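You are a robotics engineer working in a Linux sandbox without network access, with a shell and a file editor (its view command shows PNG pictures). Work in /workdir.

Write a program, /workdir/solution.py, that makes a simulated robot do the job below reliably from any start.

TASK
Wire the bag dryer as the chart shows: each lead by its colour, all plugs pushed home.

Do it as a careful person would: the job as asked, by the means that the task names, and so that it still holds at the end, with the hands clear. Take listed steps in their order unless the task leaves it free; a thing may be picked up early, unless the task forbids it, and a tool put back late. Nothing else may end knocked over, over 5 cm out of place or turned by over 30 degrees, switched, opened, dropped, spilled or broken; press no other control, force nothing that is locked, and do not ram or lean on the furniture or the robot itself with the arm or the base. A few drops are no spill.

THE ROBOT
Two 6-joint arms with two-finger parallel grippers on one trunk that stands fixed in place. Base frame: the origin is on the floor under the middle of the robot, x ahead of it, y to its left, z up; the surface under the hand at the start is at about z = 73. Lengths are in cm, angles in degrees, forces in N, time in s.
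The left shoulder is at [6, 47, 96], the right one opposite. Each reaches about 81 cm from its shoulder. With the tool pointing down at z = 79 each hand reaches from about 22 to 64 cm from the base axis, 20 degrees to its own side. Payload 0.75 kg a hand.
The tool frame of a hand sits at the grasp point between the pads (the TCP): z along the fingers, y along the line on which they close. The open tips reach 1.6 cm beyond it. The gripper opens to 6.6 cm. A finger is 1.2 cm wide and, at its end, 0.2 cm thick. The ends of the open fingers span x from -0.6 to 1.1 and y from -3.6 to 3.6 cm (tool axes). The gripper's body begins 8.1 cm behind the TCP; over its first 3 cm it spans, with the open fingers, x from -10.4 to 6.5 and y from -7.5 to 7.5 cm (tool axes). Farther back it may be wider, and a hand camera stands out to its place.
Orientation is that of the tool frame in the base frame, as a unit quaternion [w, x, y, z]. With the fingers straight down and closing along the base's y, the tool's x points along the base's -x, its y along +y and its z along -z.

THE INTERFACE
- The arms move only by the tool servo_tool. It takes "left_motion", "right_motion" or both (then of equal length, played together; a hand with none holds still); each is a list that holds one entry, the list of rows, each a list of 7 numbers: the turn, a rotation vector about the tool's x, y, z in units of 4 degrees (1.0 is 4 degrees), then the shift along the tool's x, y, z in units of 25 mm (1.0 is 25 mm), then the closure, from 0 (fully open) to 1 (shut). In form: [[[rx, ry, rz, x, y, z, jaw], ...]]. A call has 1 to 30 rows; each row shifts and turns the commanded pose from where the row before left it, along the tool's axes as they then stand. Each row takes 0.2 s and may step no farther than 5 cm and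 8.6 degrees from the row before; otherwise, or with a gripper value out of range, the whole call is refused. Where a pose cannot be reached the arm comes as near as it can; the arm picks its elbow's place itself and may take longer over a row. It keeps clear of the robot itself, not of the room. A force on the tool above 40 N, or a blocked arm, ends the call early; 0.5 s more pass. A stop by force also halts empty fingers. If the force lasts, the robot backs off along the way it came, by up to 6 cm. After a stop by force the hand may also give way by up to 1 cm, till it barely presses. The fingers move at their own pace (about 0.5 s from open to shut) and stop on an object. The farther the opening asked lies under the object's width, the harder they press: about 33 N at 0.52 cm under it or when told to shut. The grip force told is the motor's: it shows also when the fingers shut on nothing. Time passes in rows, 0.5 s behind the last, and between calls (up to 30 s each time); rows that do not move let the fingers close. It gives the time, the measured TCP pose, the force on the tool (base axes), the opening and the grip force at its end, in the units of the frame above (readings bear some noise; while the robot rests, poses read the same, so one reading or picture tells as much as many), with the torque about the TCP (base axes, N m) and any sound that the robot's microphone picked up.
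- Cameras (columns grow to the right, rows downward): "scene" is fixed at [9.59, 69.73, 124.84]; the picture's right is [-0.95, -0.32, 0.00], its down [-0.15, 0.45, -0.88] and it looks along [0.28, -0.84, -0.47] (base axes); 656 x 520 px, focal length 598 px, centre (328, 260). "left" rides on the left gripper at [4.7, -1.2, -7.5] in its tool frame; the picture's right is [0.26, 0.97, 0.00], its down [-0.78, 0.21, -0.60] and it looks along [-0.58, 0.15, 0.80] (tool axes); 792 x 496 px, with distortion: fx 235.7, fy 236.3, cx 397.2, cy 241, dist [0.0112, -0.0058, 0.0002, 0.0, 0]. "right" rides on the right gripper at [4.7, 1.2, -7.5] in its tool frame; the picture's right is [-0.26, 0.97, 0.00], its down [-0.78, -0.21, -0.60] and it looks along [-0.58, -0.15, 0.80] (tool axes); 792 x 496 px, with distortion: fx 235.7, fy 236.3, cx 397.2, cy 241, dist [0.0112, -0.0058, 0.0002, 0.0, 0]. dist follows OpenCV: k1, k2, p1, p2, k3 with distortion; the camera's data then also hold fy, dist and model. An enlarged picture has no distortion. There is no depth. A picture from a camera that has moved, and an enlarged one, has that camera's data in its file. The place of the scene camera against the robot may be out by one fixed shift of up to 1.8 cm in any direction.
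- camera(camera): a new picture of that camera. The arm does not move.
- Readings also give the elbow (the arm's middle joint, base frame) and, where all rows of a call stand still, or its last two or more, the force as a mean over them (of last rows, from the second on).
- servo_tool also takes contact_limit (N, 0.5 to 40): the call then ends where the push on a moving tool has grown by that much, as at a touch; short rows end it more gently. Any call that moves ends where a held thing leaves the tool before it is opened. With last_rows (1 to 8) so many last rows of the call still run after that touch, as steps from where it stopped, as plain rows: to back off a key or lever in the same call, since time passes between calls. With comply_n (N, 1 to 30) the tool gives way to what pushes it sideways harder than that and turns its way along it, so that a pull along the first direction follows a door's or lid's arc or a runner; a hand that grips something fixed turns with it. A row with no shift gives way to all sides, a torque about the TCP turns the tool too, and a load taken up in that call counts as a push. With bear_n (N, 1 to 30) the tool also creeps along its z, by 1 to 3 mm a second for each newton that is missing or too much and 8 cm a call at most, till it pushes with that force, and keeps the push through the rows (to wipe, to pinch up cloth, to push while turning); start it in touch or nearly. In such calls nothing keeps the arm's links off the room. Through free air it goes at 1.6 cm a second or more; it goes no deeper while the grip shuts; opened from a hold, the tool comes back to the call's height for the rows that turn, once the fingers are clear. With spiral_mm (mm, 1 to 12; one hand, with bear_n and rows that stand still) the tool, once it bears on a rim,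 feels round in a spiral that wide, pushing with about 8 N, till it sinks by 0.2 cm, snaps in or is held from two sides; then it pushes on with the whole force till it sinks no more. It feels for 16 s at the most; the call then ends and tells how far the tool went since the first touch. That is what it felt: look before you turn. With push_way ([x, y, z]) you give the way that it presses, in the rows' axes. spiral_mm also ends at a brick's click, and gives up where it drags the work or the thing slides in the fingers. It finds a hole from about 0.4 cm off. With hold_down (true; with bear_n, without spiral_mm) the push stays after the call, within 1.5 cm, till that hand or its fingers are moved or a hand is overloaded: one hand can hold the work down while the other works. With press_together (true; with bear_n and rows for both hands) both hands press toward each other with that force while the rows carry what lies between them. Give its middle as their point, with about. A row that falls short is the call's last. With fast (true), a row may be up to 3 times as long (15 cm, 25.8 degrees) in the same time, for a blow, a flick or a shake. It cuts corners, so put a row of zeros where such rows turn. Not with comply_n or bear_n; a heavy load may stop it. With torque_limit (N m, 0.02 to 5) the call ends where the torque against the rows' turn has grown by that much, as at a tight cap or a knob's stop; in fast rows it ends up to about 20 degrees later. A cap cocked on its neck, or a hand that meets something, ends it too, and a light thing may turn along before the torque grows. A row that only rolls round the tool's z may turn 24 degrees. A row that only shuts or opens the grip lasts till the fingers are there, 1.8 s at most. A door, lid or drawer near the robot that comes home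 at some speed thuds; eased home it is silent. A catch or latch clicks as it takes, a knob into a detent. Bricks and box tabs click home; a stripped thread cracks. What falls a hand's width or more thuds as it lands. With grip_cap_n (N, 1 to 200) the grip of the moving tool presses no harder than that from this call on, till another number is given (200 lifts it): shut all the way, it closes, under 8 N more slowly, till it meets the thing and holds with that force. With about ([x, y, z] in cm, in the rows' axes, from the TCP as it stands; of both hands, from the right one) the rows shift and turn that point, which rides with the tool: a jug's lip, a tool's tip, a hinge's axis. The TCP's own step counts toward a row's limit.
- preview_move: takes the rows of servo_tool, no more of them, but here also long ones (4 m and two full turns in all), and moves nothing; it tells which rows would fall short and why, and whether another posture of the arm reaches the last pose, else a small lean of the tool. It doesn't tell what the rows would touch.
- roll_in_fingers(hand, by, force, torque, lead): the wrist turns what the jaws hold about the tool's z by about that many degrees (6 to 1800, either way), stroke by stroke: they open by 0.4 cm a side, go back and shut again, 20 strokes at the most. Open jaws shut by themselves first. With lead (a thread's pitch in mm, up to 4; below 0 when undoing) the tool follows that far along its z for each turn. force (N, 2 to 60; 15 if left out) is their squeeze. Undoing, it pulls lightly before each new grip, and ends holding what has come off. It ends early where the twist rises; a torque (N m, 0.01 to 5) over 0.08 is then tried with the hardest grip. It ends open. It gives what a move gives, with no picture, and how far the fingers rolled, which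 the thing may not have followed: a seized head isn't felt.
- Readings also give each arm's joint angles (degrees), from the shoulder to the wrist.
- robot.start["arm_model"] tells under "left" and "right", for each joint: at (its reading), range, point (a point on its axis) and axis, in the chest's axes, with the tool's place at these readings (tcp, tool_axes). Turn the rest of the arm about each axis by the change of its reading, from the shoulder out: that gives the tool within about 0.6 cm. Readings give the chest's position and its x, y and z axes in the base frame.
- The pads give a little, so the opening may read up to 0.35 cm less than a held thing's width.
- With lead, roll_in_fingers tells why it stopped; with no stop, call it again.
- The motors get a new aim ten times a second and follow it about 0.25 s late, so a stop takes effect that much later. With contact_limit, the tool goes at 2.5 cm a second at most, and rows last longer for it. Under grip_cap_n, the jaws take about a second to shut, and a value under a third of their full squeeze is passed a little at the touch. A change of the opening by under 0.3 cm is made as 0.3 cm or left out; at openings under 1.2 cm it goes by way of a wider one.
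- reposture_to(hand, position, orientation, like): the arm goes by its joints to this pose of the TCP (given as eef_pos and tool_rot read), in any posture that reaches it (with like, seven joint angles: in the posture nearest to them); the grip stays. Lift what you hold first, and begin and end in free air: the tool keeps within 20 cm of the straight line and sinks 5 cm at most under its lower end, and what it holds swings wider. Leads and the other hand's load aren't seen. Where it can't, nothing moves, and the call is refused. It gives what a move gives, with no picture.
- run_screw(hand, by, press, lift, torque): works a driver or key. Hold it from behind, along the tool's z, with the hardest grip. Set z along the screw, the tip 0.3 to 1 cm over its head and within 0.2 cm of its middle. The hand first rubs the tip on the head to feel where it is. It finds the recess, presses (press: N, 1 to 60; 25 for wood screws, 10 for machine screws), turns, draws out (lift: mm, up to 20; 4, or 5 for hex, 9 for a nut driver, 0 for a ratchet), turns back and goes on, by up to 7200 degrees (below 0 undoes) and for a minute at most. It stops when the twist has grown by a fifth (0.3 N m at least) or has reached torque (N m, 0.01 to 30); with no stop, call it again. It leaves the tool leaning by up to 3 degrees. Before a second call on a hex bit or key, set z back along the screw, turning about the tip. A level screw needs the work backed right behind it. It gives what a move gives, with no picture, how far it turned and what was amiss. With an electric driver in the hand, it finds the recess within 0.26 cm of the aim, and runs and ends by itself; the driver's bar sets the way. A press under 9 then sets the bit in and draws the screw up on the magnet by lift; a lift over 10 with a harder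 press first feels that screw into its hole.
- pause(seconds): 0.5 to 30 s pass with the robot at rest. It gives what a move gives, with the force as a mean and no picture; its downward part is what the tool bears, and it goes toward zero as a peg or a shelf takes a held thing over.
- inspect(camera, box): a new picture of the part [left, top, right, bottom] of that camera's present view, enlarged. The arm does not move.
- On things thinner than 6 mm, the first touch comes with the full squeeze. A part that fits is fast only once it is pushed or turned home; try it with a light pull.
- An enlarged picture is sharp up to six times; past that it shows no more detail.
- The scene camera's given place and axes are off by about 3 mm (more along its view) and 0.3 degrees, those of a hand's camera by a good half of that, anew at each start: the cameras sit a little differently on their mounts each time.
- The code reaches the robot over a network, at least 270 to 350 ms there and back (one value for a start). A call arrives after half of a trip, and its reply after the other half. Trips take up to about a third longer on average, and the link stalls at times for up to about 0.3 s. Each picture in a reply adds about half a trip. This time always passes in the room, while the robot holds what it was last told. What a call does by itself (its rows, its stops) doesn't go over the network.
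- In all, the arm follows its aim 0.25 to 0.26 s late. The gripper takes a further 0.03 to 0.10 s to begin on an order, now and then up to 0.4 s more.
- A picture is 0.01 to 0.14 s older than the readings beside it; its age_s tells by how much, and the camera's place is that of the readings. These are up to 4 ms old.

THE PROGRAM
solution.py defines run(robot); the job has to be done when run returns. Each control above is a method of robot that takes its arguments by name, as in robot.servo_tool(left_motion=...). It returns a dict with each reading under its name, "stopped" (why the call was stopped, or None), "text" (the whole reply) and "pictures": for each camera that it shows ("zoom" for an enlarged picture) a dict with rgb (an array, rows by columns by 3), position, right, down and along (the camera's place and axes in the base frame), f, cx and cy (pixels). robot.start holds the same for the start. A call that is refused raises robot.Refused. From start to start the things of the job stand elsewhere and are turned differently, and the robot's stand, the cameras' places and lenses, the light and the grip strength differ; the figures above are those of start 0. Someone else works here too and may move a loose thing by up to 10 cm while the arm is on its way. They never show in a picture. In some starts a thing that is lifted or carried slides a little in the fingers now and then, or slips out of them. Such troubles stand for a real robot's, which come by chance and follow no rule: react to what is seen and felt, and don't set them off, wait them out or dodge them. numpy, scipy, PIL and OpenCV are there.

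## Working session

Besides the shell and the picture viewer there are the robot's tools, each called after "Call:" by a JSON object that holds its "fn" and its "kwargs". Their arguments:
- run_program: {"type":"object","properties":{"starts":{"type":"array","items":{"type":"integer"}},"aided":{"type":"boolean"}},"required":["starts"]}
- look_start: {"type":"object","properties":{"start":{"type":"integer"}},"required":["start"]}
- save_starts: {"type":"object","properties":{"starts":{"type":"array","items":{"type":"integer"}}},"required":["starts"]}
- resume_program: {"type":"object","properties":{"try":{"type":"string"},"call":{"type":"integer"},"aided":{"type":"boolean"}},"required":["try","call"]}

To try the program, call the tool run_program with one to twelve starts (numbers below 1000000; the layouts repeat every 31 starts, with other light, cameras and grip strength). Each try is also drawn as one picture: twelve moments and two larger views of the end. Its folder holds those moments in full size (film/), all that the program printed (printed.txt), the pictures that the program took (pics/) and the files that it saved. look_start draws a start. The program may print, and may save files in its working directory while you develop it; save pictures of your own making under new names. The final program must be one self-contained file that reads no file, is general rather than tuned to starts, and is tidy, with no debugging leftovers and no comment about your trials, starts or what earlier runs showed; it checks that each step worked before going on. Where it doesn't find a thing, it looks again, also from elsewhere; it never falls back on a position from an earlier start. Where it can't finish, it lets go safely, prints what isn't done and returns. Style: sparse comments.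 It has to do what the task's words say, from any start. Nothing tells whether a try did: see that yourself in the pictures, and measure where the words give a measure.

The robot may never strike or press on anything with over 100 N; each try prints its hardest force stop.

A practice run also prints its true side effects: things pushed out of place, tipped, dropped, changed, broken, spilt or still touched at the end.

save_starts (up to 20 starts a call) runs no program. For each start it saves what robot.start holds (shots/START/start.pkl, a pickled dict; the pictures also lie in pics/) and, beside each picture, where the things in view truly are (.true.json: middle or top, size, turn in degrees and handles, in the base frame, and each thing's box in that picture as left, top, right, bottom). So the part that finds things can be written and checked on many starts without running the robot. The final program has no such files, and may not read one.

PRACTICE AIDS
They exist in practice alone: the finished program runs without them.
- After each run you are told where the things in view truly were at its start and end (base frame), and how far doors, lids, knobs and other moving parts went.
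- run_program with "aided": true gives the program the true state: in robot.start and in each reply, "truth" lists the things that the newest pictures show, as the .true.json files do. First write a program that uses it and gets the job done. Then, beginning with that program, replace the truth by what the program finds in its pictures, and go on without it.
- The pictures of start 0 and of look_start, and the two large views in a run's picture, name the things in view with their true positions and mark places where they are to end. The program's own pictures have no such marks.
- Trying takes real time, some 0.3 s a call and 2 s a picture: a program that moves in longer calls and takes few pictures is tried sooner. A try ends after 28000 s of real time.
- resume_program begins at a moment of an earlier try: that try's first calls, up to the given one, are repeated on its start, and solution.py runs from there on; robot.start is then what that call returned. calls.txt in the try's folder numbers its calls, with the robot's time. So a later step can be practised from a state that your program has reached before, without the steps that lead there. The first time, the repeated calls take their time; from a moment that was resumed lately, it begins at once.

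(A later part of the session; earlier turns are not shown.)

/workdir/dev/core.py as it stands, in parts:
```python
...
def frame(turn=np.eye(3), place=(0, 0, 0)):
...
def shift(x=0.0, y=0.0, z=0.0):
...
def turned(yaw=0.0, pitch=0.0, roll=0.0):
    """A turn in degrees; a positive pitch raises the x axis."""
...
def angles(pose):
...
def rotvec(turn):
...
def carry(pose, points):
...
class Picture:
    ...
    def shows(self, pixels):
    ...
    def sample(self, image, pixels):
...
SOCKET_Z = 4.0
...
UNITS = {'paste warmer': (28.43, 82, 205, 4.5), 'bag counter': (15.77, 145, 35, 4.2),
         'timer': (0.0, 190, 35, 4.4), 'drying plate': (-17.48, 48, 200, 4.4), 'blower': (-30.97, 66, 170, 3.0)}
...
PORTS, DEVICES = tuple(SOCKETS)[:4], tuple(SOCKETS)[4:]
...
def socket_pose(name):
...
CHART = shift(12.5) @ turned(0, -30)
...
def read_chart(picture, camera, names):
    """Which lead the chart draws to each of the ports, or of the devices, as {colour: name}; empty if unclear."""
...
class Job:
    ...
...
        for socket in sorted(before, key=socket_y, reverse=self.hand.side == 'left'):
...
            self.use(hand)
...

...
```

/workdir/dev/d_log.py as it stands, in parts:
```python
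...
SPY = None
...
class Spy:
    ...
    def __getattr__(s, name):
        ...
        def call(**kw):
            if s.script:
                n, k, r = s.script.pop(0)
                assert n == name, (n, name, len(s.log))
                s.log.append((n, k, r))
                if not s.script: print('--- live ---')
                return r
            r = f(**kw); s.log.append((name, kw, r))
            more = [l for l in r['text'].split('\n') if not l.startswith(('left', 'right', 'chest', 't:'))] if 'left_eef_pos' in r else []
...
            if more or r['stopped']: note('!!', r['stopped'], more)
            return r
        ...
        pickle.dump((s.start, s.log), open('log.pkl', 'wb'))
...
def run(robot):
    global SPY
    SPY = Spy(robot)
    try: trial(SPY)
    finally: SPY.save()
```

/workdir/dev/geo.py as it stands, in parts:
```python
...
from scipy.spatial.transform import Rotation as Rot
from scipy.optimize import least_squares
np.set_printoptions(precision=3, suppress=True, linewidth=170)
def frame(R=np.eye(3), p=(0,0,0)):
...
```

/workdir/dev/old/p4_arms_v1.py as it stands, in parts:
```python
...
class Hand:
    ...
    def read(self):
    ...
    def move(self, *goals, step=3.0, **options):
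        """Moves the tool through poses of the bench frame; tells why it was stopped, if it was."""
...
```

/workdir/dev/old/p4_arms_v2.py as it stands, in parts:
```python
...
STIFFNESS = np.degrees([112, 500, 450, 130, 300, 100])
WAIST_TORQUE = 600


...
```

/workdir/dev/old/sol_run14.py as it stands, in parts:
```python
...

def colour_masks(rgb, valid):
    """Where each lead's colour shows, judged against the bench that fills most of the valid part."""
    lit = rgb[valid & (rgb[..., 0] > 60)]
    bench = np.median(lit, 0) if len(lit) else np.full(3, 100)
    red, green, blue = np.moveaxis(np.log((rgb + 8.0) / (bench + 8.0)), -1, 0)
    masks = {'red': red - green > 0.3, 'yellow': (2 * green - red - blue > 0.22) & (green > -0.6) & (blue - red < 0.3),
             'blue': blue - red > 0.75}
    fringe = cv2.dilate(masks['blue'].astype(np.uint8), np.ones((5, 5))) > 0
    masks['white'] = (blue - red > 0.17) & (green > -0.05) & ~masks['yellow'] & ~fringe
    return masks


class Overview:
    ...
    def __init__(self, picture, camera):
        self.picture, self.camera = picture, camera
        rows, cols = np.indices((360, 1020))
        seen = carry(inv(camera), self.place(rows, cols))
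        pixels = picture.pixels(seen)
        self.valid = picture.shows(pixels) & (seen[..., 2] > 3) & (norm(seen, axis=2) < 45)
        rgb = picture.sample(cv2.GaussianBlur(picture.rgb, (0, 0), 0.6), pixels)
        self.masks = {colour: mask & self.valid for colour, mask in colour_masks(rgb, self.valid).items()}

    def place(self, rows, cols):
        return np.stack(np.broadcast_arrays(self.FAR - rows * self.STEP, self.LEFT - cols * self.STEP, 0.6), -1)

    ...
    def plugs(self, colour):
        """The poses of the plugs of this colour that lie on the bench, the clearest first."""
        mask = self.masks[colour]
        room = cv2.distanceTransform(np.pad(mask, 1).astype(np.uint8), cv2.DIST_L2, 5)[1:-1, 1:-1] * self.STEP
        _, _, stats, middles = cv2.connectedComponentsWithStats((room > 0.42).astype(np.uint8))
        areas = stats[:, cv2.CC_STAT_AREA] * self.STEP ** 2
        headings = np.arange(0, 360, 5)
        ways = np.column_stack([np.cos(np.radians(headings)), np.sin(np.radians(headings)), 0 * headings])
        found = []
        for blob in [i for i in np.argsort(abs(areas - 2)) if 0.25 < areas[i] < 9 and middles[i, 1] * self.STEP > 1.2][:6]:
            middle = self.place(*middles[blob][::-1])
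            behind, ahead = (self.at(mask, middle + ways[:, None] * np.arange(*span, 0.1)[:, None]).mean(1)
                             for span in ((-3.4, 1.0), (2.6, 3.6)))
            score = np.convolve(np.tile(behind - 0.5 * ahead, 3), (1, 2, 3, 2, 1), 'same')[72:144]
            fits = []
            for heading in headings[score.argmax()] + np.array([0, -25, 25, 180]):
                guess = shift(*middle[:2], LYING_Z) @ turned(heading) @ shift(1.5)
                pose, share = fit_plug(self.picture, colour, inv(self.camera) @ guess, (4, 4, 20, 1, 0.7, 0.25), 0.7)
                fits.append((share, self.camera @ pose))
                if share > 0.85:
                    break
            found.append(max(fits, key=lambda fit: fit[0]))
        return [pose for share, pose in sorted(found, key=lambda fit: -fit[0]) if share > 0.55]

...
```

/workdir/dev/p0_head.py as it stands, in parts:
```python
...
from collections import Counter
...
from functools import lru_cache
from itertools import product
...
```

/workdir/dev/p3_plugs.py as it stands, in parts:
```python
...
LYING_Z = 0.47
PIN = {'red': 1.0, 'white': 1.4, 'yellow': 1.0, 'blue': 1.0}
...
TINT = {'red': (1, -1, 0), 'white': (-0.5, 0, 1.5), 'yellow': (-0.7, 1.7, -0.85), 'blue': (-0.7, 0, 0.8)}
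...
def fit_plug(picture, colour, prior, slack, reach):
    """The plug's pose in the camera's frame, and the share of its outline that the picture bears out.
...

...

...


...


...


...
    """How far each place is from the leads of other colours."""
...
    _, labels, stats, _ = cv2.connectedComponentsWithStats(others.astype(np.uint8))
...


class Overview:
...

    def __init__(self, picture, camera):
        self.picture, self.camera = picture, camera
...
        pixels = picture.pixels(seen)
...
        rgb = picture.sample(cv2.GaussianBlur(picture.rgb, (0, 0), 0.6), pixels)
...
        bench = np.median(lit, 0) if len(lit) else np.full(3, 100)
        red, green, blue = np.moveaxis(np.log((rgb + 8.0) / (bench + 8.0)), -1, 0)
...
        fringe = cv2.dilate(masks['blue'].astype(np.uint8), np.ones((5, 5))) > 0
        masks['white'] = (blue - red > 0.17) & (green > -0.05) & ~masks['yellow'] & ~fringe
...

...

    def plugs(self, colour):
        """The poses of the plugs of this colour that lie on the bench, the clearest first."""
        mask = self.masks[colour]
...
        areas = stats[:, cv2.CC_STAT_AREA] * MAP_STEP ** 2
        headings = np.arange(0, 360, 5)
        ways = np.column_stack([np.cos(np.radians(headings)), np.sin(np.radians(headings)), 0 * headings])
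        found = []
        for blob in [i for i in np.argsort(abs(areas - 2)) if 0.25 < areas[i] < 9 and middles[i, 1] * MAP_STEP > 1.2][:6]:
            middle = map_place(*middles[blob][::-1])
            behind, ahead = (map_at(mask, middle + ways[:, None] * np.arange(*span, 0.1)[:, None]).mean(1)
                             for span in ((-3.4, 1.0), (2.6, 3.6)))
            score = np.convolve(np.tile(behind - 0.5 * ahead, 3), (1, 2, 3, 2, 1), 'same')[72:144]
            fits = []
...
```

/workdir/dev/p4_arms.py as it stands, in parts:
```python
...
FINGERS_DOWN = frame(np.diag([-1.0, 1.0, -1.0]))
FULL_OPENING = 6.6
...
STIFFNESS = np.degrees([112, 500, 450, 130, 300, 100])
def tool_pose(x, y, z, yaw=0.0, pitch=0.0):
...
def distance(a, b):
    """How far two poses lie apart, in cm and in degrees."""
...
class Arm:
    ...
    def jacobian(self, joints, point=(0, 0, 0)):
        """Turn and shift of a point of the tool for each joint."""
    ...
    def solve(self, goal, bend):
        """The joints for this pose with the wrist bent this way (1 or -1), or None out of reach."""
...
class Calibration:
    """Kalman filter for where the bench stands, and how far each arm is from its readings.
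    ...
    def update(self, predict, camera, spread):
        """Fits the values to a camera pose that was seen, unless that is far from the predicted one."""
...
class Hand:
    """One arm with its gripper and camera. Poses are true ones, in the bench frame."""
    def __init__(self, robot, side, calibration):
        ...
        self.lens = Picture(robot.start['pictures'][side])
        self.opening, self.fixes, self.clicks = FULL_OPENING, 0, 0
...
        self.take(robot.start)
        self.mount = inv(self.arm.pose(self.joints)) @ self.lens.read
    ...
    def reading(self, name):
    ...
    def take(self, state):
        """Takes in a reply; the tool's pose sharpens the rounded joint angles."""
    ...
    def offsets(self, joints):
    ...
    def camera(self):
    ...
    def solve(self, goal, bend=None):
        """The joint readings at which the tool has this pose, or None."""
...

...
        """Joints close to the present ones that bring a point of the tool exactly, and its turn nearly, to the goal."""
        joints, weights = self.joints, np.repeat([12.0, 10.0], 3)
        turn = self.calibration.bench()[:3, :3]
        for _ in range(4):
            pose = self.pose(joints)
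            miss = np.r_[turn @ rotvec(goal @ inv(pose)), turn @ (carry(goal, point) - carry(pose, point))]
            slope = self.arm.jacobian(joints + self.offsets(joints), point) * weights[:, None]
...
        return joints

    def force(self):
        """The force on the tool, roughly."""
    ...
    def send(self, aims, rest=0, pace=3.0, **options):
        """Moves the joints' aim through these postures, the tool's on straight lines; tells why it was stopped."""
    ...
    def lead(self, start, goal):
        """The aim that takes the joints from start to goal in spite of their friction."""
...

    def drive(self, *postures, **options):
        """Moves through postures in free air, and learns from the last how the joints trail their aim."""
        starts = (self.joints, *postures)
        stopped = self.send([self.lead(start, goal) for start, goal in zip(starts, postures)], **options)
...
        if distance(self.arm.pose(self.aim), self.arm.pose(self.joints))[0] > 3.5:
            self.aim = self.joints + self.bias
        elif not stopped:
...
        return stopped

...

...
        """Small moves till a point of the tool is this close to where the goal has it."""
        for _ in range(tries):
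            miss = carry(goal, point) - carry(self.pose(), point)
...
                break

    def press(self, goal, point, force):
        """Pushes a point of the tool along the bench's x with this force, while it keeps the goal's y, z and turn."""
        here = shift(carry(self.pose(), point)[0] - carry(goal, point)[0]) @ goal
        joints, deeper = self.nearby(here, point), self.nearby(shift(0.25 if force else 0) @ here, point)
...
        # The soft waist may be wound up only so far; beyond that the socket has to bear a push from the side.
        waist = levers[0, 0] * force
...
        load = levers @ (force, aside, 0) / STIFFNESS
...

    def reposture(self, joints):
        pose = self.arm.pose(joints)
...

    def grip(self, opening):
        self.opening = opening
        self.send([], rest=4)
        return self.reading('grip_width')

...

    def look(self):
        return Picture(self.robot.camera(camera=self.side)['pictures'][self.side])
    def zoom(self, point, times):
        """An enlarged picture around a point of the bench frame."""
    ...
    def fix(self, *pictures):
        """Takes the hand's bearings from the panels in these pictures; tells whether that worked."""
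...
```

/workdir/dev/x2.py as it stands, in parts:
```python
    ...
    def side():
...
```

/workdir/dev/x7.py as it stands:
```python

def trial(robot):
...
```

```bash
cd /workdir/dev && python3 - <<'E'
s=open('p4_arms.py').read()
s=s.replace("WAIST_TORQUE = 600\n","")
s=s.replace("""        self.opening, self.fixes, self.clicks = FULL_OPENING, 0, 0
""","""        self.opening, self.fixes, self.clicks = FULL_OPENING, 0, 0
        self.leaning, self.waist_torque = 1, 760
""")
a=s.index("    def nearby("); b=s.index("    def force(self)")
s=s[:a]+'''    def nearby(self, goal, point=(0, 0, 0), hold=np.ones(6)):
        """Joints close to the present ones that bring a point of the tool exactly, and its turn nearly, to the goal."""
        joints, weights = self.joints, np.repeat([12.0, 10.0], 3)
        turn = self.calibration.bench()[:3, :3]
        for _ in range(4):
            pose = self.pose(joints)
            miss = np.r_[turn @ rotvec(goal @ inv(pose)), turn @ (carry(goal, point) - carry(pose, point))]
            slope = self.arm.jacobian(joints + self.offsets(joints), point) * weights[:, None]
            joints = joints + np.linalg.solve(slope.T @ slope + np.diag(hold),
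                                              slope.T @ (miss * weights) + hold * (self.joints - joints))
        return joints

'''+s[b:]
a=s.index("    def drive("); b=s.index("    def grip(")
s=s[:a]+'''    def drive(self, *postures, **options):
        """Moves through postures in free air, and learns from the last how the joints trail their aim."""
        starts = (self.joints, *postures)
        stopped = self.send([self.lead(start, goal) for start, goal in zip(starts, postures)], **options)
        if abs(postures[-1][1] - starts[-2][1]) > np.radians(0.1):
            self.leaning = np.sign(postures[-1][1] - starts[-2][1])
        if distance(self.arm.pose(self.aim), self.arm.pose(self.joints))[0] > 3.5:
            self.aim = self.joints + self.bias
        elif not stopped:
            self.bias = np.clip(self.bias + np.clip(0.6 * (postures[-1] - self.joints), -0.006, 0.006), -0.04, 0.04)
        return stopped

    def nudge(self, goal, point):
        """A small exact move. The shoulder sticks at small steps, above all backward, so the rest does those."""
        joints = self.nearby(goal, point)
        if -0.4 < np.degrees(joints[1] - self.joints[1]) * self.leaning < 0.12:
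            joints = self.nearby(goal, point, np.array([1, 1e7, 1, 1, 1, 1]))
        return self.drive(joints)

    def settle(self, goal, point, within, tries):
        """Small moves till a point of the tool is this close to where the goal has it."""
        for _ in range(tries):
            miss = carry(goal, point) - carry(self.pose(), point)
            if (abs(miss) < within).all() and distance(goal, self.pose())[1] < 3 or self.nudge(goal, point):
                break

    def press(self, goal, point, force):
        """Pushes a point of the tool along the bench's x with this force, while it keeps the goal's y, z and turn."""
        here = shift(carry(self.pose(), point)[0] - carry(goal, point)[0]) @ goal
        joints, deeper = self.nearby(here, point), self.nearby(shift(0.25 if force else 0) @ here, point)
        slope = self.arm.jacobian(self.joints + self.offsets(self.joints), point)
        levers = slope[3:].T @ self.calibration.bench()[:3, :3]
        # The soft waist may be wound up only so far; beyond that the socket has to bear a push from the side.
        waist = levers[0, 0] * force
        aside = (np.clip(waist, -self.waist_torque, self.waist_torque) - waist) / levers[0, 1]
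        load = levers @ (force, aside, 0) / STIFFNESS
        if self.send([self.lead(self.joints, deeper) - deeper + joints + load], rest=2, pace=0.7):
            self.waist_torque *= 0.94

    def reposture(self, joints):
        pose = self.arm.pose(joints)
        like = np.zeros(7)
        like[self.arm.used] = np.degrees(joints)
        with suppress(self.robot.Refused):
            self.take(self.robot.reposture_to(
                hand=self.side, position=pose[:3, 3].tolist(), like=like.tolist(),
                orientation=np.roll(Rotation.from_matrix(pose[:3, :3]).as_quat(), 1).tolist()))
            self.aim = joints

'''+s[b:]
s=s.replace("""        return self.reading('grip_width')

    def look""","""        return self.reading('grip_width')

    def holds(self):
        return self.opening == 0 and self.reading('grip_width') > 0.9

    def look""")
open('p4_arms.py','w').write(s)

s=open('p0_head.py').read()
s=s.replace("from functools","from contextlib import suppress\nfrom functools").replace("from scipy.optimize import least_squares\n","")
open('p0_head.py','w').write(s)

s=open('p3_plugs.py').read()
a=s.index("def colour_masks"); b=s.index("    def plugs(self, colour)")
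s=s[:a]+'''# ---------------------------------------------------------------- the bench from above

MAP_SHAPE, MAP_STEP, MAP_CORNER = (360, 1020), 0.1, (-0.6, 50.0)


def map_place(rows, cols):
    return np.stack(np.broadcast_arrays(MAP_CORNER[0] - rows * MAP_STEP, MAP_CORNER[1] - cols * MAP_STEP, 0.6), -1)


def map_at(layer, points):
    cells = np.clip(np.round((MAP_CORNER - points[..., :2]) / MAP_STEP).astype(int), 0, np.array(MAP_SHAPE) - 1)
    return layer[cells[..., 0], cells[..., 1]]


def room_for(colour, masks):
    """How far each place is from the leads of other colours."""
    others = np.any([mask for other, mask in masks.items() if other != colour], 0)
    _, labels, stats, _ = cv2.connectedComponentsWithStats(others.astype(np.uint8))
    others &= (stats[:, 2:4].max(1) * MAP_STEP > 2.5)[labels] & (stats[:, cv2.CC_STAT_AREA] > 60)[labels]
    return cv2.distanceTransform((~others).astype(np.uint8), cv2.DIST_L2, 5) * MAP_STEP


class Overview:
    """A picture laid onto the map, with each lead picked out by its colour against the bench's."""

    def __init__(self, picture, camera):
        self.picture, self.camera = picture, camera
        seen = carry(inv(camera), map_place(*np.indices(MAP_SHAPE)))
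        pixels = picture.pixels(seen)
        shown = picture.shows(pixels) & (seen[..., 2] > 3) & (norm(seen, axis=2) < 45)
        rgb = picture.sample(cv2.GaussianBlur(picture.rgb, (0, 0), 0.6), pixels)
        lit = rgb[shown & (rgb[..., 0] > 60)]
        bench = np.median(lit, 0) if len(lit) else np.full(3, 100)
        red, green, blue = np.moveaxis(np.log((rgb + 8.0) / (bench + 8.0)), -1, 0)
        self.valid = shown & (np.maximum(red, blue) > -0.55)
        masks = {'red': red - green > 0.3, 'blue': blue - red > 0.75,
                 'yellow': (2 * green - red - blue > 0.22) & (blue - red < 0.3)}
        fringe = cv2.dilate(masks['blue'].astype(np.uint8), np.ones((5, 5))) > 0
        masks['white'] = (blue - red > 0.17) & (green > -0.05) & ~masks['yellow'] & ~fringe
        self.masks = {colour: mask & self.valid for colour, mask in masks.items()}

    def behind(self, point):
        """The place on the map that this point hides."""
        eye = self.camera[:3, 3]
        return eye + (point - eye) * (eye[2] - 0.6) / max(eye[2] - point[2], 0.1)

'''+s[b:]
s=s.replace("self.STEP","MAP_STEP").replace("self.place(","map_place(").replace("self.at(","map_at(")
s=s.replace("""        room = cv2.distanceTransform(np.pad(mask, 1).astype(np.uint8), cv2.DIST_L2, 5)[1:-1, 1:-1] * MAP_STEP
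        _, _, stats, middles = cv2.connectedComponentsWithStats((room > 0.42).astype(np.uint8))""","""        depth = cv2.distanceTransform(np.pad(mask, 1).astype(np.uint8), cv2.DIST_L2, 5)[1:-1, 1:-1] * MAP_STEP
        _, _, stats, middles = cv2.connectedComponentsWithStats((depth > 0.42).astype(np.uint8))""")
open('p3_plugs.py','w').write(s)
E
cat > p5_job.py <<'E'


# ---------------------------------------------------------------- the job

WIDE_OPENING, NARROW_OPENING, SAFE_Z, CARRY_Z, TRIES = 2.9, 2.3, 12.0, 7.0, 5
TIPS = (0, 0, 1.6)
# the gripper's outer points in the tool frame, from the fingertips back
GRIPPER = np.array([(x, y * side, z) for side in (-1, 1) for x, y, z in (
    (-0.6, 1.8, 1.6), (1.1, 1.8, 1.6), (-2.2, 4.5, -3), (2, 4.5, -3), (-4, 7.5, -8.1), (6.5, 7.5, -8.1),
    (-7, 3, -8.1), (-10.4, 3, -8.1))])
# places to look from, as x, y, z, yaw and pitch of the left hand; the right hand mirrors them
PANEL_VIEWS = ((-13, 18, 19, 0, 40), (-13, 22, 12, -8, 45), (-13, 12, 10, 8, 45), (-13, 8, 18, 0, 30),
               (-13, 28, 15, 0, 40), (-13, 15, 22, -10, 30), (-9, 12, 22, 8, 25), (-17, 14, 18, 0, 20))
BENCH_VIEWS = ((-19, 15, 17, 0, 20), (-21, 27, 17, 0, 20), (-14, 5, 15, 0, 20), (-12, 20, 13, 25, 20),
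               (-22, 8, 24, 0, 10), (-10, 12, 14, -20, 15), (-14, 34, 20, 10, 10))


def note(*words):
    pass


class Trouble(Exception):
    """A step did not work; the hand is to let go, and the plug to be looked for anew."""


def grasp_pose(pitch):
    """The tool's pose in the plug's frame, with the fingertips just clear of the bench."""
    return tool_pose(-1.5, 0, 1.1 * np.sin(np.radians(pitch)) - 0.46, 0, pitch) @ shift(z=-TIPS[2])


def level(plug):
    return shift(*plug[:3, 3]) @ turned(angles(plug)[0])


def body_line(plug):
    return carry(plug, [(x, 0, 0) for x in (0, -1.5, -3)])


def raised(pose, x, z):
    """The pose moved back to x and up to z, where it is not there yet."""
    return shift(min(0, x - pose[0, 3]), 0, max(0, z - pose[2, 3])) @ pose


def intrusion(tool):
    """How deep the gripper would reach into the units."""
    x, y, z = carry(tool, GRIPPER).T
    fan = np.where(abs(y - UNITS['blower'][0]) < 6, np.minimum(x - 0.3, 17 - z), 0)
    return max(0, np.minimum(x + 0.3, 11.5 - z).max(), fan.max())


def socket_y(socket):
    return socket_pose(socket)[1, 3]


class Job:
    def __init__(self, robot):
        self.robot, self.calibration = robot, Calibration()
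        self.hands = [Hand(robot, side, self.calibration) for side in ('left', 'right')]
        self.hand, self.parked, self.origin = self.hands[0], set(), None
        self.leads = {colour: np.zeros(MAP_SHAPE, bool) for colour in TINT}
        # per socket: its lead's colour, the socket at the lead's other end, and the loose plug meant for it
        self.colour, self.partner, self.plugs = {}, {}, {}
        self.filled, self.clicked, self.home = set(), set(), set()
        self.moves, self.failures = Counter(), Counter()

    # moving the empty hands

    def travel(self, hand, goal, bend=None, opening=None):
        """Takes the empty hand to the goal, over the leads and clear of the units; tells whether it got there."""
        bend = bend or min((1, -1), key=lambda way: hand.arm.strain(hand.solve(goal, way)) - 0.2 * way)
        end, over = hand.solve(goal, bend), hand.solve(raised(goal, -7, SAFE_Z), bend)
        if hand.arm.strain(end) == np.inf:
            return False
        over = end if over is None else over
        if hand.pose()[2, 3] < SAFE_Z - 2:
            hand.drive(hand.nearby(hand.pose() @ shift(z=-2)), hand.nearby(raised(hand.pose(), -7, SAFE_Z)))
        hand.opening, hand.trim = opening or hand.opening, np.eye(4)
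        self.parked.discard(hand)
        for refold in (hand.joints[4] * over[4] < 0 or abs(hand.joints - over)[3] > 2, True):
            if refold:
                self.refold(hand, over)
            hand.drive(over, end, rest=1)
            note('travel', hand.side, refold, np.array(distance(hand.pose(), goal)), np.degrees(hand.joints).round())
            if (np.array(distance(hand.pose(), goal)) < (2, 6)).all():
                return True
        return False

    def refold(self, hand, joints):
        """Changes to this kind of posture, high above the bench."""
        up = hand.solve(raised(hand.pose(), -12, 25))
        if up is not None:
            hand.drive(up)
        high = hand.solve(raised(hand.pose(joints), -12, 25), np.sign(joints[4]))
        hand.reposture(joints if hand.arm.strain(high) == np.inf else high)

    def park(self, hand):
        if hand not in self.parked:
            self.travel(hand, inv(self.calibration.bench()) @ tool_pose(30, 34 * hand.sign, 98), 1)
            self.parked.add(hand)

    def use(self, hand):
        self.hand = hand
        self.park(self.hands[hand.side == 'left'])

    def viewpoint(self, hand, x, y, z, yaw, pitch):
        """Goes to look from there, but not across the robot's middle."""
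        self.use(hand)
        y = hand.sign * max(y, -hand.sign * self.calibration.values[1])
        return self.travel(hand, tool_pose(x, y, z, yaw * hand.sign, pitch), opening=FULL_OPENING)

    # looking

    def calibrate(self, hand, names):
        """Finds the panels and the arm's errors from several views; gives this hand's half of the chart."""
        wiring = {}
        for view in PANEL_VIEWS:
            if (hand.fixes < 3 or not wiring) and self.viewpoint(hand, *view):
                picture = hand.look()
                if hand.fix(picture) and not wiring:
                    middle = carry(CHART, (0, 8 * hand.sign, 18))
                    wiring = (read_chart(picture, hand.camera(), names)
                              or read_chart(hand.zoom(middle, 2), hand.camera(), names))
                note(hand.side, 'fixes', hand.fixes, wiring, self.calibration.values[:4])
        return wiring

    def survey(self, hand, view=BENCH_VIEWS[0]):
        if self.viewpoint(hand, *view):
            picture = hand.look()
            hand.fix(picture)
            self.notice(Overview(picture, hand.camera()))

    def loose_plugs(self, view, colour):
        plugged = [view.behind(body_line(socket_pose(socket))[1]) for socket in self.filled
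                   if self.colour[socket] == colour]
        return [plug for plug in view.plugs(colour) if all(norm(body_line(plug)[1] - spot) > 2.5 for spot in plugged)]

    def notice(self, view):
        """Notes where the leads lie, and each loose plug under the socket that it is to go to."""
        for colour in TINT:
            self.leads[colour] = np.where(view.valid, view.masks[colour], self.leads[colour])
            sockets = sorted((s for s in self.colour if self.colour[s] == colour and s not in self.filled), key=socket_y)
            if not sockets:
                continue
            seen = self.loose_plugs(view, colour)
            known = [self.plugs.pop(socket) for socket in sockets if socket in self.plugs]
            known = [plug for plug in known if all(distance(plug, other)[0] > 4 for other in seen)]
            known.sort(key=lambda plug: bool(map_at(view.valid, body_line(plug)).all()))
            plugs = sorted((seen + known)[:len(sockets)], key=lambda plug: plug[1, 3])
            if len(plugs) == 1:
                sockets.sort(key=lambda socket: abs(socket_y(socket) - plugs[0][1, 3]))
            self.plugs.update(zip(sockets, plugs))
            if seen:
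                note('seen', colour, len(seen), *[(s, p[:3, 3], round(angles(p)[0])) for s, p in zip(sockets, plugs)])

    def search(self):
        """Looks from one place after another till every loose plug is known."""
        first = sum(self.failures.values()) % 3
        for view, hand in product(BENCH_VIEWS[first:] + BENCH_VIEWS[:first], self.hands):
            missing = [s for s in self.colour if s not in self.filled and s not in self.plugs and self.failures[s] < TRIES]
            if any((socket_y(s) + socket_y(self.partner[s])) * hand.sign > 0 for s in missing):
                self.survey(hand, view)

    def measure(self, hand, colour, plug, slack, reach):
        """The plug's pose from a close look, how well that is borne out, and the wide picture."""
        wide = hand.look()
        seen, _ = fit_plug(wide, colour, inv(hand.camera()) @ plug, slack, reach)
        close = hand.zoom(carry(hand.camera() @ seen, (-1.7, 0, 0)), 4)
        seen, share = fit_plug(close, colour, seen, np.minimum(slack, (3, 3, 3, 0.4, 0.3, 0.4)), 0.15)
        fixed = hand.fix(wide)
        plug = hand.camera() @ seen
        note('measure', fixed, plug[:3, 3], angles(plug), share)
        return plug, share, wide

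    def gap(self, hand, socket):
        """How far the plug stands out of its socket; None if it is not seen there."""
        for guess in (-0.1, -0.6):
            plug, share, _ = self.measure(hand, self.colour[socket], shift(guess) @ socket_pose(socket),
                                          (10, 0.7, 0.7, 0.6, 0.1, 0.07), 0.5)
            if share > 0.5:
                return -plug[0, 3]
        return None

    def judge(self, socket, gap):
        """Notes whether the socket's plug is home."""
        note('RESULT', socket, socket in self.clicked, gap)
        if gap is not None and gap < (0.3 if socket in self.clicked else 0.17):
            self.home.add(socket)
        else:
            self.home.discard(socket)

    def review(self):
        """Looks at every plug once more from above; tells whether those taken to be home still are."""
        before = set(self.home)
        for socket in sorted(before, key=lambda s: -socket_y(s) * self.hand.sign * np.sign(socket_y(s) * self.hand.sign)):
            _, hand, bend, grasp, _ = self.plan(socket_pose(socket), [socket_pose(socket)], True)
            self.use(hand)
            self.travel(hand, shift(-3, 0, 5) @ socket_pose(socket) @ grasp, bend, WIDE_OPENING)
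            self.judge(socket, self.gap(hand, socket))
        return self.home == before

    # choosing

    def lane_gap(self, socket, plug):
        """How far the plug is from where the lead will hang once it is in this socket."""
        way = np.sign(socket_y(self.partner[socket]) - socket_y(socket))
        lane = np.array([(x, socket_y(socket) + way * max(0, -x - 8) ** 2 / 25, LYING_Z) for x in range(-2, -18, -1)])
        return norm(lane[:, None] - body_line(plug), axis=2).min()

    def blockers(self, socket):
        """The sockets whose plugs would come to lie under this socket's lead."""
        return [other for other, plug in self.plugs.items() if self.colour[other] != self.colour[socket]
                and self.lane_gap(socket, plug) < 2.6 and self.moves[other] < 2 and self.failures[other] < 3]

    def free_places(self, socket):
        """Places near the plug where it could lie clear of the other leads, as (cost, pose), the best first."""
        plug, colour, partner = level(self.plugs[socket]), self.colour[socket], self.partner[socket]
        room, places = room_for(colour, self.leads), []
        far_end = carry(self.plugs.get(partner, socket_pose(partner)), (-4, 0, 0))
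        span = 1.35 * abs(socket_y(socket) - socket_y(partner))
        for x, y in product(np.arange(-15, -3.9), plug[1, 3] + np.arange(-9, 9.1, 0.75)):
            place = shift(x, y, LYING_Z)
            gaps = [map_at(room, body_line(place)).min() + 0.3]
            gaps += [self.lane_gap(other, place) for other in self.colour if self.colour[other] != colour]
            gaps += [norm(body_line(lying)[:, None] - body_line(place), axis=2).min() - 0.5
                     for other, lying in self.plugs.items() if other != socket]
            crossing = map_at(room, np.linspace(body_line(plug)[2], body_line(place)[2], 20)).min() < 0.3
            reach = norm(carry(place, (-4, 0, 0)) - far_end)
            cost = 0.08 * distance(place, plug)[0] + 0.02 * distance(place, socket_pose(socket))[0] - min(*gaps, 3.6)
            places.append((cost + 0.4 * crossing + 0.3 * max(0, reach - span, 8 - reach), place))
        places.sort(key=lambda place: place[0])
        note('free', socket, places[0][0], places[0][1][:3, 3])
        return places

    def plan(self, plug, goals, into_socket, favoured=25):
        """The easiest way to take the plug to one of the goals, as (cost, hand, wrist bend, grasp, goal)."""
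        pitches, flips = ((25, 30, 35), (0,)) if into_socket else ((10, 18, 25, 35), (0, 180))
        options = [(np.inf, self.hand, 1, grasp_pose(25), goals[0])]
        for hand, bend, pitch, flip in product(self.hands, (1, -1), pitches, flips):
            grasp = shift(-1.5) @ turned(flip) @ shift(1.5) @ grasp_pose(pitch)
            start = [hand.solve(shift(z=z) @ level(plug) @ grasp, bend) for z in (0, 4)]
            cost = max(map(hand.arm.strain, start)) + 8 * intrusion(level(plug) @ grasp)
            cost += abs(pitch - favoured) / 100 - 0.1 * bend + flip / 90
            for goal in goals if cost < np.inf else ():
                end = [hand.solve(shift(x) @ goal @ grasp, bend) for x in ((0.5, -3) if into_socket else (0,))]
                strain = max(map(hand.arm.strain, end)) + 8 * intrusion(goal @ grasp)
                if strain < np.inf and abs(end[0] - start[0]).max() < 2.4:
                    lever = carry(inv(self.calibration.bench() @ goal), hand.arm.points[0])[1]
                    options.append((cost + strain + abs(lever) / 40 + abs(angles(goal)).sum() / 30, hand, bend, grasp, goal))
        best = min(options, key=lambda option: option[0])
        note('plan', best[0], best[1].side, best[2], angles(best[3] @ FINGERS_DOWN), angles(best[4]))
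        return best

    # handling a plug

    def hover(self, hand, socket, bend, grasp):
        """Stands over the plug and measures it; also tells how near another lead comes to it."""
        colour = self.colour[socket]
        self.use(hand)
        for _ in range(3):
            due = self.plugs.pop(socket)
            if not self.travel(hand, shift(z=3.5) @ level(due) @ grasp, bend, WIDE_OPENING):
                raise Trouble('the hand does not get to the plug')
            plug, share, wide = self.measure(hand, colour, due, (6, 6, 12, 1, 1, 0.5), 0.8)
            view = Overview(wide, hand.camera())
            if share > 0.55:
                self.plugs[socket] = plug
                if (np.array(distance(level(plug), level(due))) < (1.2, 15)).all():
                    room = map_at(room_for(colour, view.masks), body_line(plug)).min()
                    note('room', room)
                    return plug, room
            else:
                near = [plug for plug in self.loose_plugs(view, colour) if distance(plug, due)[0] < 6]
                if not near:
                    break
                self.plugs[socket] = near[0]
        raise Trouble('the plug is not where it was')

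    def grasp(self, hand, plug, grasp, room):
        """Takes hold of the plug, above any cord that lies close beside it; gives its pose in the tool's frame."""
        hand.opening = WIDE_OPENING if room > 2.2 else NARROW_OPENING
        goal = shift(z=0.35 if room < 1.5 and plug[2, 3] < LYING_Z + 0.2 else 0) @ level(plug) @ grasp
        hand.settle(shift(z=1.4) @ goal, TIPS, (0.3, 0.2, 0.4), 3)
        hand.settle(goal, TIPS, (0.2, 0.25, 0.1), 4)
        miss = (carry(hand.pose(), TIPS) - carry(goal, TIPS)) @ level(plug)[:3, :3]
        note('down', miss, hand.force())
        if (abs(miss) > (0.5, 0.6, 0.35)).any():
            raise Trouble('the fingers do not get down beside the plug')
        self.origin = hand.pose()
        held = inv(self.origin) @ level(plug)
        width = hand.grip(0)
        if not 0.9 < width < 1.45:
            raise Trouble(f'the fingers shut to {width:.1f} cm')
        return shift(y=-carry(held, (-1.5, 0, 0))[1]) @ held

    def convey(self, hand, held, *places):
        """Carries the held plug through these poses."""
        postures = [hand.solve(place @ inv(held)) for place in places]
        if any(joints is None for joints in postures):
            raise Trouble('the way is out of reach')
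        stopped = hand.drive(*postures, pace=1.2, rest=1)
        if stopped or not hand.holds():
            raise Trouble(stopped or 'the plug has slipped out')

    def lift(self, hand, held, toward, height):
        """The first two poses on the plug's way up from the bench."""
        plug = hand.pose() @ held
        back = min(0, -3.2 - plug[0, 3])
        way = (toward[:3, 3] - plug[:3, 3]) / 4
        return shift(back / 2, 0, 1.3) @ plug, raised(shift(way[0], way[1]) @ plug, -3.2, height)

    def let_go(self, hand):
        hand.grip(max(2.5, hand.reading('grip_width') + 0.8))
        hand.drive(hand.nearby(shift(z=1.5) @ hand.pose() @ shift(z=-2.5)), pace=1, rest=1)

    def put_back(self, hand):
        """After trouble: takes a plug that is still held back to where it lay, and lets go."""
        if hand.holds() and distance(hand.pose(), self.origin)[0] > 1.5:
            way = (raised(hand.pose(), -6, 0), raised(hand.pose(), -6, CARRY_Z + 1), raised(self.origin, 0, CARRY_Z + 1),
                   shift(z=0.2) @ self.origin)
            postures = [joints for joints in map(hand.solve, way) if joints is not None]
            hand.drive(*postures or [hand.joints], pace=1.2, rest=1)
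        if hand.pose()[2, 3] < SAFE_Z - 2:
            self.let_go(hand)

    def move_aside(self, socket):
        """Lays the plug down where it is clear of the other leads and points at the units."""
        self.moves[socket] += 1
        heading = angles(self.plugs[socket])[0]
        for _, place in self.free_places(socket)[:60:5]:
            goals = [place @ turned(heading * share) for share in ((0, 0.3, 0.55) if abs(heading) > 60 else (0,))]
            cost, hand, bend, grasp, place = self.plan(self.plugs[socket], goals, False, 15)
            if cost < 10:
                break
        else:
            raise Trouble('the plug cannot be reached')
        plug, room = self.hover(hand, socket, bend, grasp)
        held = self.grasp(hand, plug, grasp, room if self.failures[socket] % 2 == 0 else min(room, 1))
        self.convey(hand, held, *self.lift(hand, held, place, 2.5), shift(z=2) @ place, shift(z=0.7) @ place)
        hand.settle(shift(z=0.08) @ place @ inv(held), carry(held, (-1.5, 0, 0)), (0.6, 0.6, 0.15), 3)
        self.let_go(hand)
        self.plugs[socket] = place
        self.survey(hand)

    def in_fingers(self, hand, colour, held):
        """The held plug's pose in the tool's frame, as the camera sees it."""
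        best = 0, held
        for slide, tip in ((0, 0), (-0.4, 0), (0.4, 0), (0, 12), (0, -12)):
            guess = hand.pose() @ held @ shift(slide - 1.5) @ turned(0, tip) @ shift(1.5)
            plug, share, _ = self.measure(hand, colour, guess, (2, 6, 2, 0.5, 0.2, 0.3), 0.6)
            best = max(best, (share, inv(hand.pose()) @ plug), key=lambda fit: fit[0])
            if share > 0.42:
                break
        if best[0] < 0.28 or not hand.holds():
            raise Trouble('the plug is not seen in the fingers')
        return best[1]

    def enter(self, hand, goal, tip):
        """Brings the pin's tip to the socket's mouth and pushes lightly; tells whether it goes in."""
        def miss():
            return carry(hand.pose(), tip) - carry(goal, tip)

        for depth in (-0.85, -0.45, -0.3, -0.15):
            hand.nudge(shift(depth) @ goal, tip)
            note('approach', miss())
            if depth > -0.5 and norm(miss()[1:]) < 0.07:
                break
        hand.nudge(shift(0.12) @ goal, tip)
        note('touch', miss())
        for force in (3, 6, 9, 12):
            if norm(miss()[1:]) > 0.25:
                break
            hand.press(goal, tip, force)
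            note('feel', force, miss(), hand.force())
            if miss()[0] > 0.42 and norm(miss()[1:]) < 0.25:
                return True
        return False

    def push_home(self, hand, socket, tip):
        """Pushes harder and harder till the plug clicks, then once more to seat it."""
        goal, clicks, pin = hand.pose(), hand.clicks, PIN[self.colour[socket]]
        for force in (10, 13, 16, 18, 20, 22, 24, 26, 28, 30):
            heard = hand.clicks > clicks
            hand.press(goal, tip, force)
            depth = carry(hand.pose(), tip)[0]
            note('push', force, carry(hand.pose(), tip) - (0, *carry(goal, tip)[1:]), distance(goal, hand.pose())[1], hand.force())
            if heard or depth > pin + 0.5 or norm(hand.force()) > 34 or hand.clicks > clicks and depth > pin:
                break
        hand.press(hand.pose(), tip, 0)
        if hand.clicks > clicks:
            self.clicked.add(socket)

    def insert(self, hand, socket, held, home):
        colour, pin = self.colour[socket], PIN[self.colour[socket]]
        for aside in ((0, 0), (0, 0), (0, 0.12), (0, -0.12), (0.12, 0), (-0.12, 0)):
            held = self.in_fingers(hand, colour, held)
            goal, tip = shift(-pin, *aside) @ home @ inv(held), carry(held, (pin, 0, 0))
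            if intrusion(home @ inv(held)) > 0.15 or distance(goal, hand.pose())[1] > 20:
                raise Trouble('the plug sits badly in the fingers')
            if self.enter(hand, goal, tip):
                self.push_home(hand, socket, tip)
                if socket in self.clicked:
                    return
                held = self.in_fingers(hand, colour, held)
                if (hand.pose() @ held)[0, 3] > 0.3 - pin:
                    return
            else:
                hand.press(goal, tip, 0)
            hand.drive(hand.nearby(shift(-1.6) @ goal, tip), hand.nearby(shift(-1.3) @ goal, tip), pace=0.7, rest=1)
        raise Trouble('the pin does not find the socket')

    def connect(self, socket):
        homes = [socket_pose(socket) @ turned(roll=roll) for roll in (0, -10, 10, -20, 20)]
        cost, hand, bend, grasp, home = self.plan(self.plugs[socket], homes, True, 25 + 10 * (self.failures[socket] % 2))
        if cost > 8 and self.moves[socket] < 3 or cost == np.inf:
            return self.move_aside(socket)
        plug, room = self.hover(hand, socket, bend, grasp)
        if (room < 1.5 or self.failures[socket] > self.moves[socket] + 1) and self.moves[socket] < 3:
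            return self.move_aside(socket)
        held = self.grasp(hand, plug, grasp, room)
        del self.plugs[socket]
        ready = shift(-PIN[self.colour[socket]] - 1.3) @ home
        self.convey(hand, held, *self.lift(hand, held, ready, CARRY_Z), shift(-1.2, 0, CARRY_Z - SOCKET_Z) @ ready,
                    shift(-1.2, 0, 0.2) @ ready, ready)
        self.insert(hand, socket, held, home)
        self.filled.add(socket)
        self.let_go(hand)
        self.judge(socket, self.gap(hand, socket))
        if socket in self.home and len(self.filled) < len(self.colour):
            self.survey(hand)

    def reseat(self, socket):
        """Looks at a plug that was left in its socket, and pushes it home if it is not."""
        _, hand, bend, grasp, home = self.plan(socket_pose(socket), [socket_pose(socket)], True)
        self.use(hand)
        for away in (shift(-2, 0, 3), shift(-3, 1.5 * hand.sign, 5), shift(-1, -hand.sign, 2.5)):
            gap = self.gap(hand, socket) if self.travel(hand, away @ home @ grasp, bend, NARROW_OPENING) else None
            if gap is not None:
                break
        else:
            self.filled.discard(socket)
            self.clicked.discard(socket)
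            raise Trouble('the plug is not in its socket')
        self.judge(socket, gap)
        if socket not in self.home:
            held = self.grasp(hand, shift(-gap) @ home, grasp, 2)
            self.push_home(hand, socket, carry(held, (PIN[self.colour[socket]], 0, 0)))
            self.let_go(hand)
            self.judge(socket, self.gap(hand, socket))
        if socket not in self.home:
            raise Trouble('the plug does not go home')

    # the whole

    def next_step(self):
        """What to do next, as (action, socket); None where nothing is left that can be done."""
        due = [socket for socket in self.colour if socket not in self.home and self.failures[socket] < TRIES]
        for socket in due:
            if socket in self.filled:
                return self.reseat, socket
        self.search()
        ready = [socket for socket in due if socket in self.plugs]
        clear = [socket for socket in ready if not self.blockers(socket)]
        if clear:
            return self.connect, min(clear, key=lambda s: (self.failures[s], socket_y(s) * self.hand.sign < 0, s in PORTS,
                                                           abs(socket_y(s) - socket_y(self.partner[s]))))
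        if ready:
            costs = {other: self.free_places(other)[0][0] for other in {b for s in ready for b in self.blockers(s)}}
            socket = min(ready, key=lambda s: sum(costs[other] + 4 for other in self.blockers(s)))
            return self.move_aside, min(self.blockers(socket), key=costs.get)
        return None

    def work(self):
        """Does the job, and gives a list of what is not done."""
        ports, devices = (self.calibrate(hand, names) for hand, names in zip(self.hands, (PORTS, DEVICES)))
        if not ports or not devices:
            return ['the panels or the chart could not be made out, so no lead is plugged in']
        for colour, port in ports.items():
            self.colour.update({port: colour, devices[colour]: colour})
            self.partner.update({port: devices[colour], devices[colour]: port})
        for _ in range(60):
            step = self.next_step()
            if step is None:
                if self.review():
                    break
                continue
            action, socket = step
            note('=== next', action.__name__, socket)
            try:
                action(socket)
            except (Trouble, self.robot.Refused) as trouble:
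                print(f'{self.colour[socket]} plug for {socket}: {trouble}')
                self.failures[socket] += 1
                self.plugs.pop(socket, None)
                self.put_back(self.hand)
        return [f'the {colour} plug is not home in {"port " * (socket in PORTS)}{socket}'
                for socket, colour in self.colour.items() if socket not in self.home]


def run(robot):
    job = Job(robot)
    undone = job.work()
    for hand in job.hands:
        job.park(hand)
    print('Not done: ' + '; '.join(undone) if undone else 'All plugs are home.')
E
python3 - <<'E'
s=open('/workdir/dev/p5_job.py').read()
s=s.replace("key=lambda s: -socket_y(s) * self.hand.sign * np.sign(socket_y(s) * self.hand.sign)):","key=socket_y, reverse=self.hand.side == 'left'):")
open('/workdir/dev/p5_job.py','w').write(s)
s=open('/workdir/dev/d_log.py').read()
s=s.replace("def run(robot):\n    global SPY","job_run = run\ndef run(robot):\n    global SPY")
s=s.replace("if more or r['stopped']:","more = [l for l in more if not l.startswith('stops so far')]\n            if more or r['stopped']:")
open('/workdir/dev/d_log.py','w').write(s)
open('/workdir/dev/x7.py','w').write("\ndef trial(robot):\n    job_run(robot)\n")
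E
./build.sh d_log.py x7.py; sed -i 's/v\.place(/map_place(/' t23.py; python3 t23.py | tail -22
```

```text
3 left [('false', 'white', array([-4.,  1.]))]
6 left [('false', 'blue', array([ -6., -12.]))]
18 left [('false', 'white', array([-8., 26.]))]
20 right [('false', 'yellow', array([-17.,  -8.]))]
23 left [('miss', 'red', array([-18.,  29.]))]
23 right [('miss', 'yellow', array([-15.,  -7.]))]
25 left [('false', 'white', array([ -3., -11.]))]
red 67 [ 0.05  0.02 -0.03 -0.45] [0.13 0.14 0.08 2.02]
white 69 [ 0.06  0.06 -0.05 -0.03] [0.17 0.19 0.09 1.91]
yellow 67 [ 0.08 -0.04 -0.08 -0.17] [0.17 0.22 0.12 2.53]
blue 67 [ 0.05  0.01 -0.01  0.33] [0.13 0.15 0.05 2.49]
14.157923936843872
```

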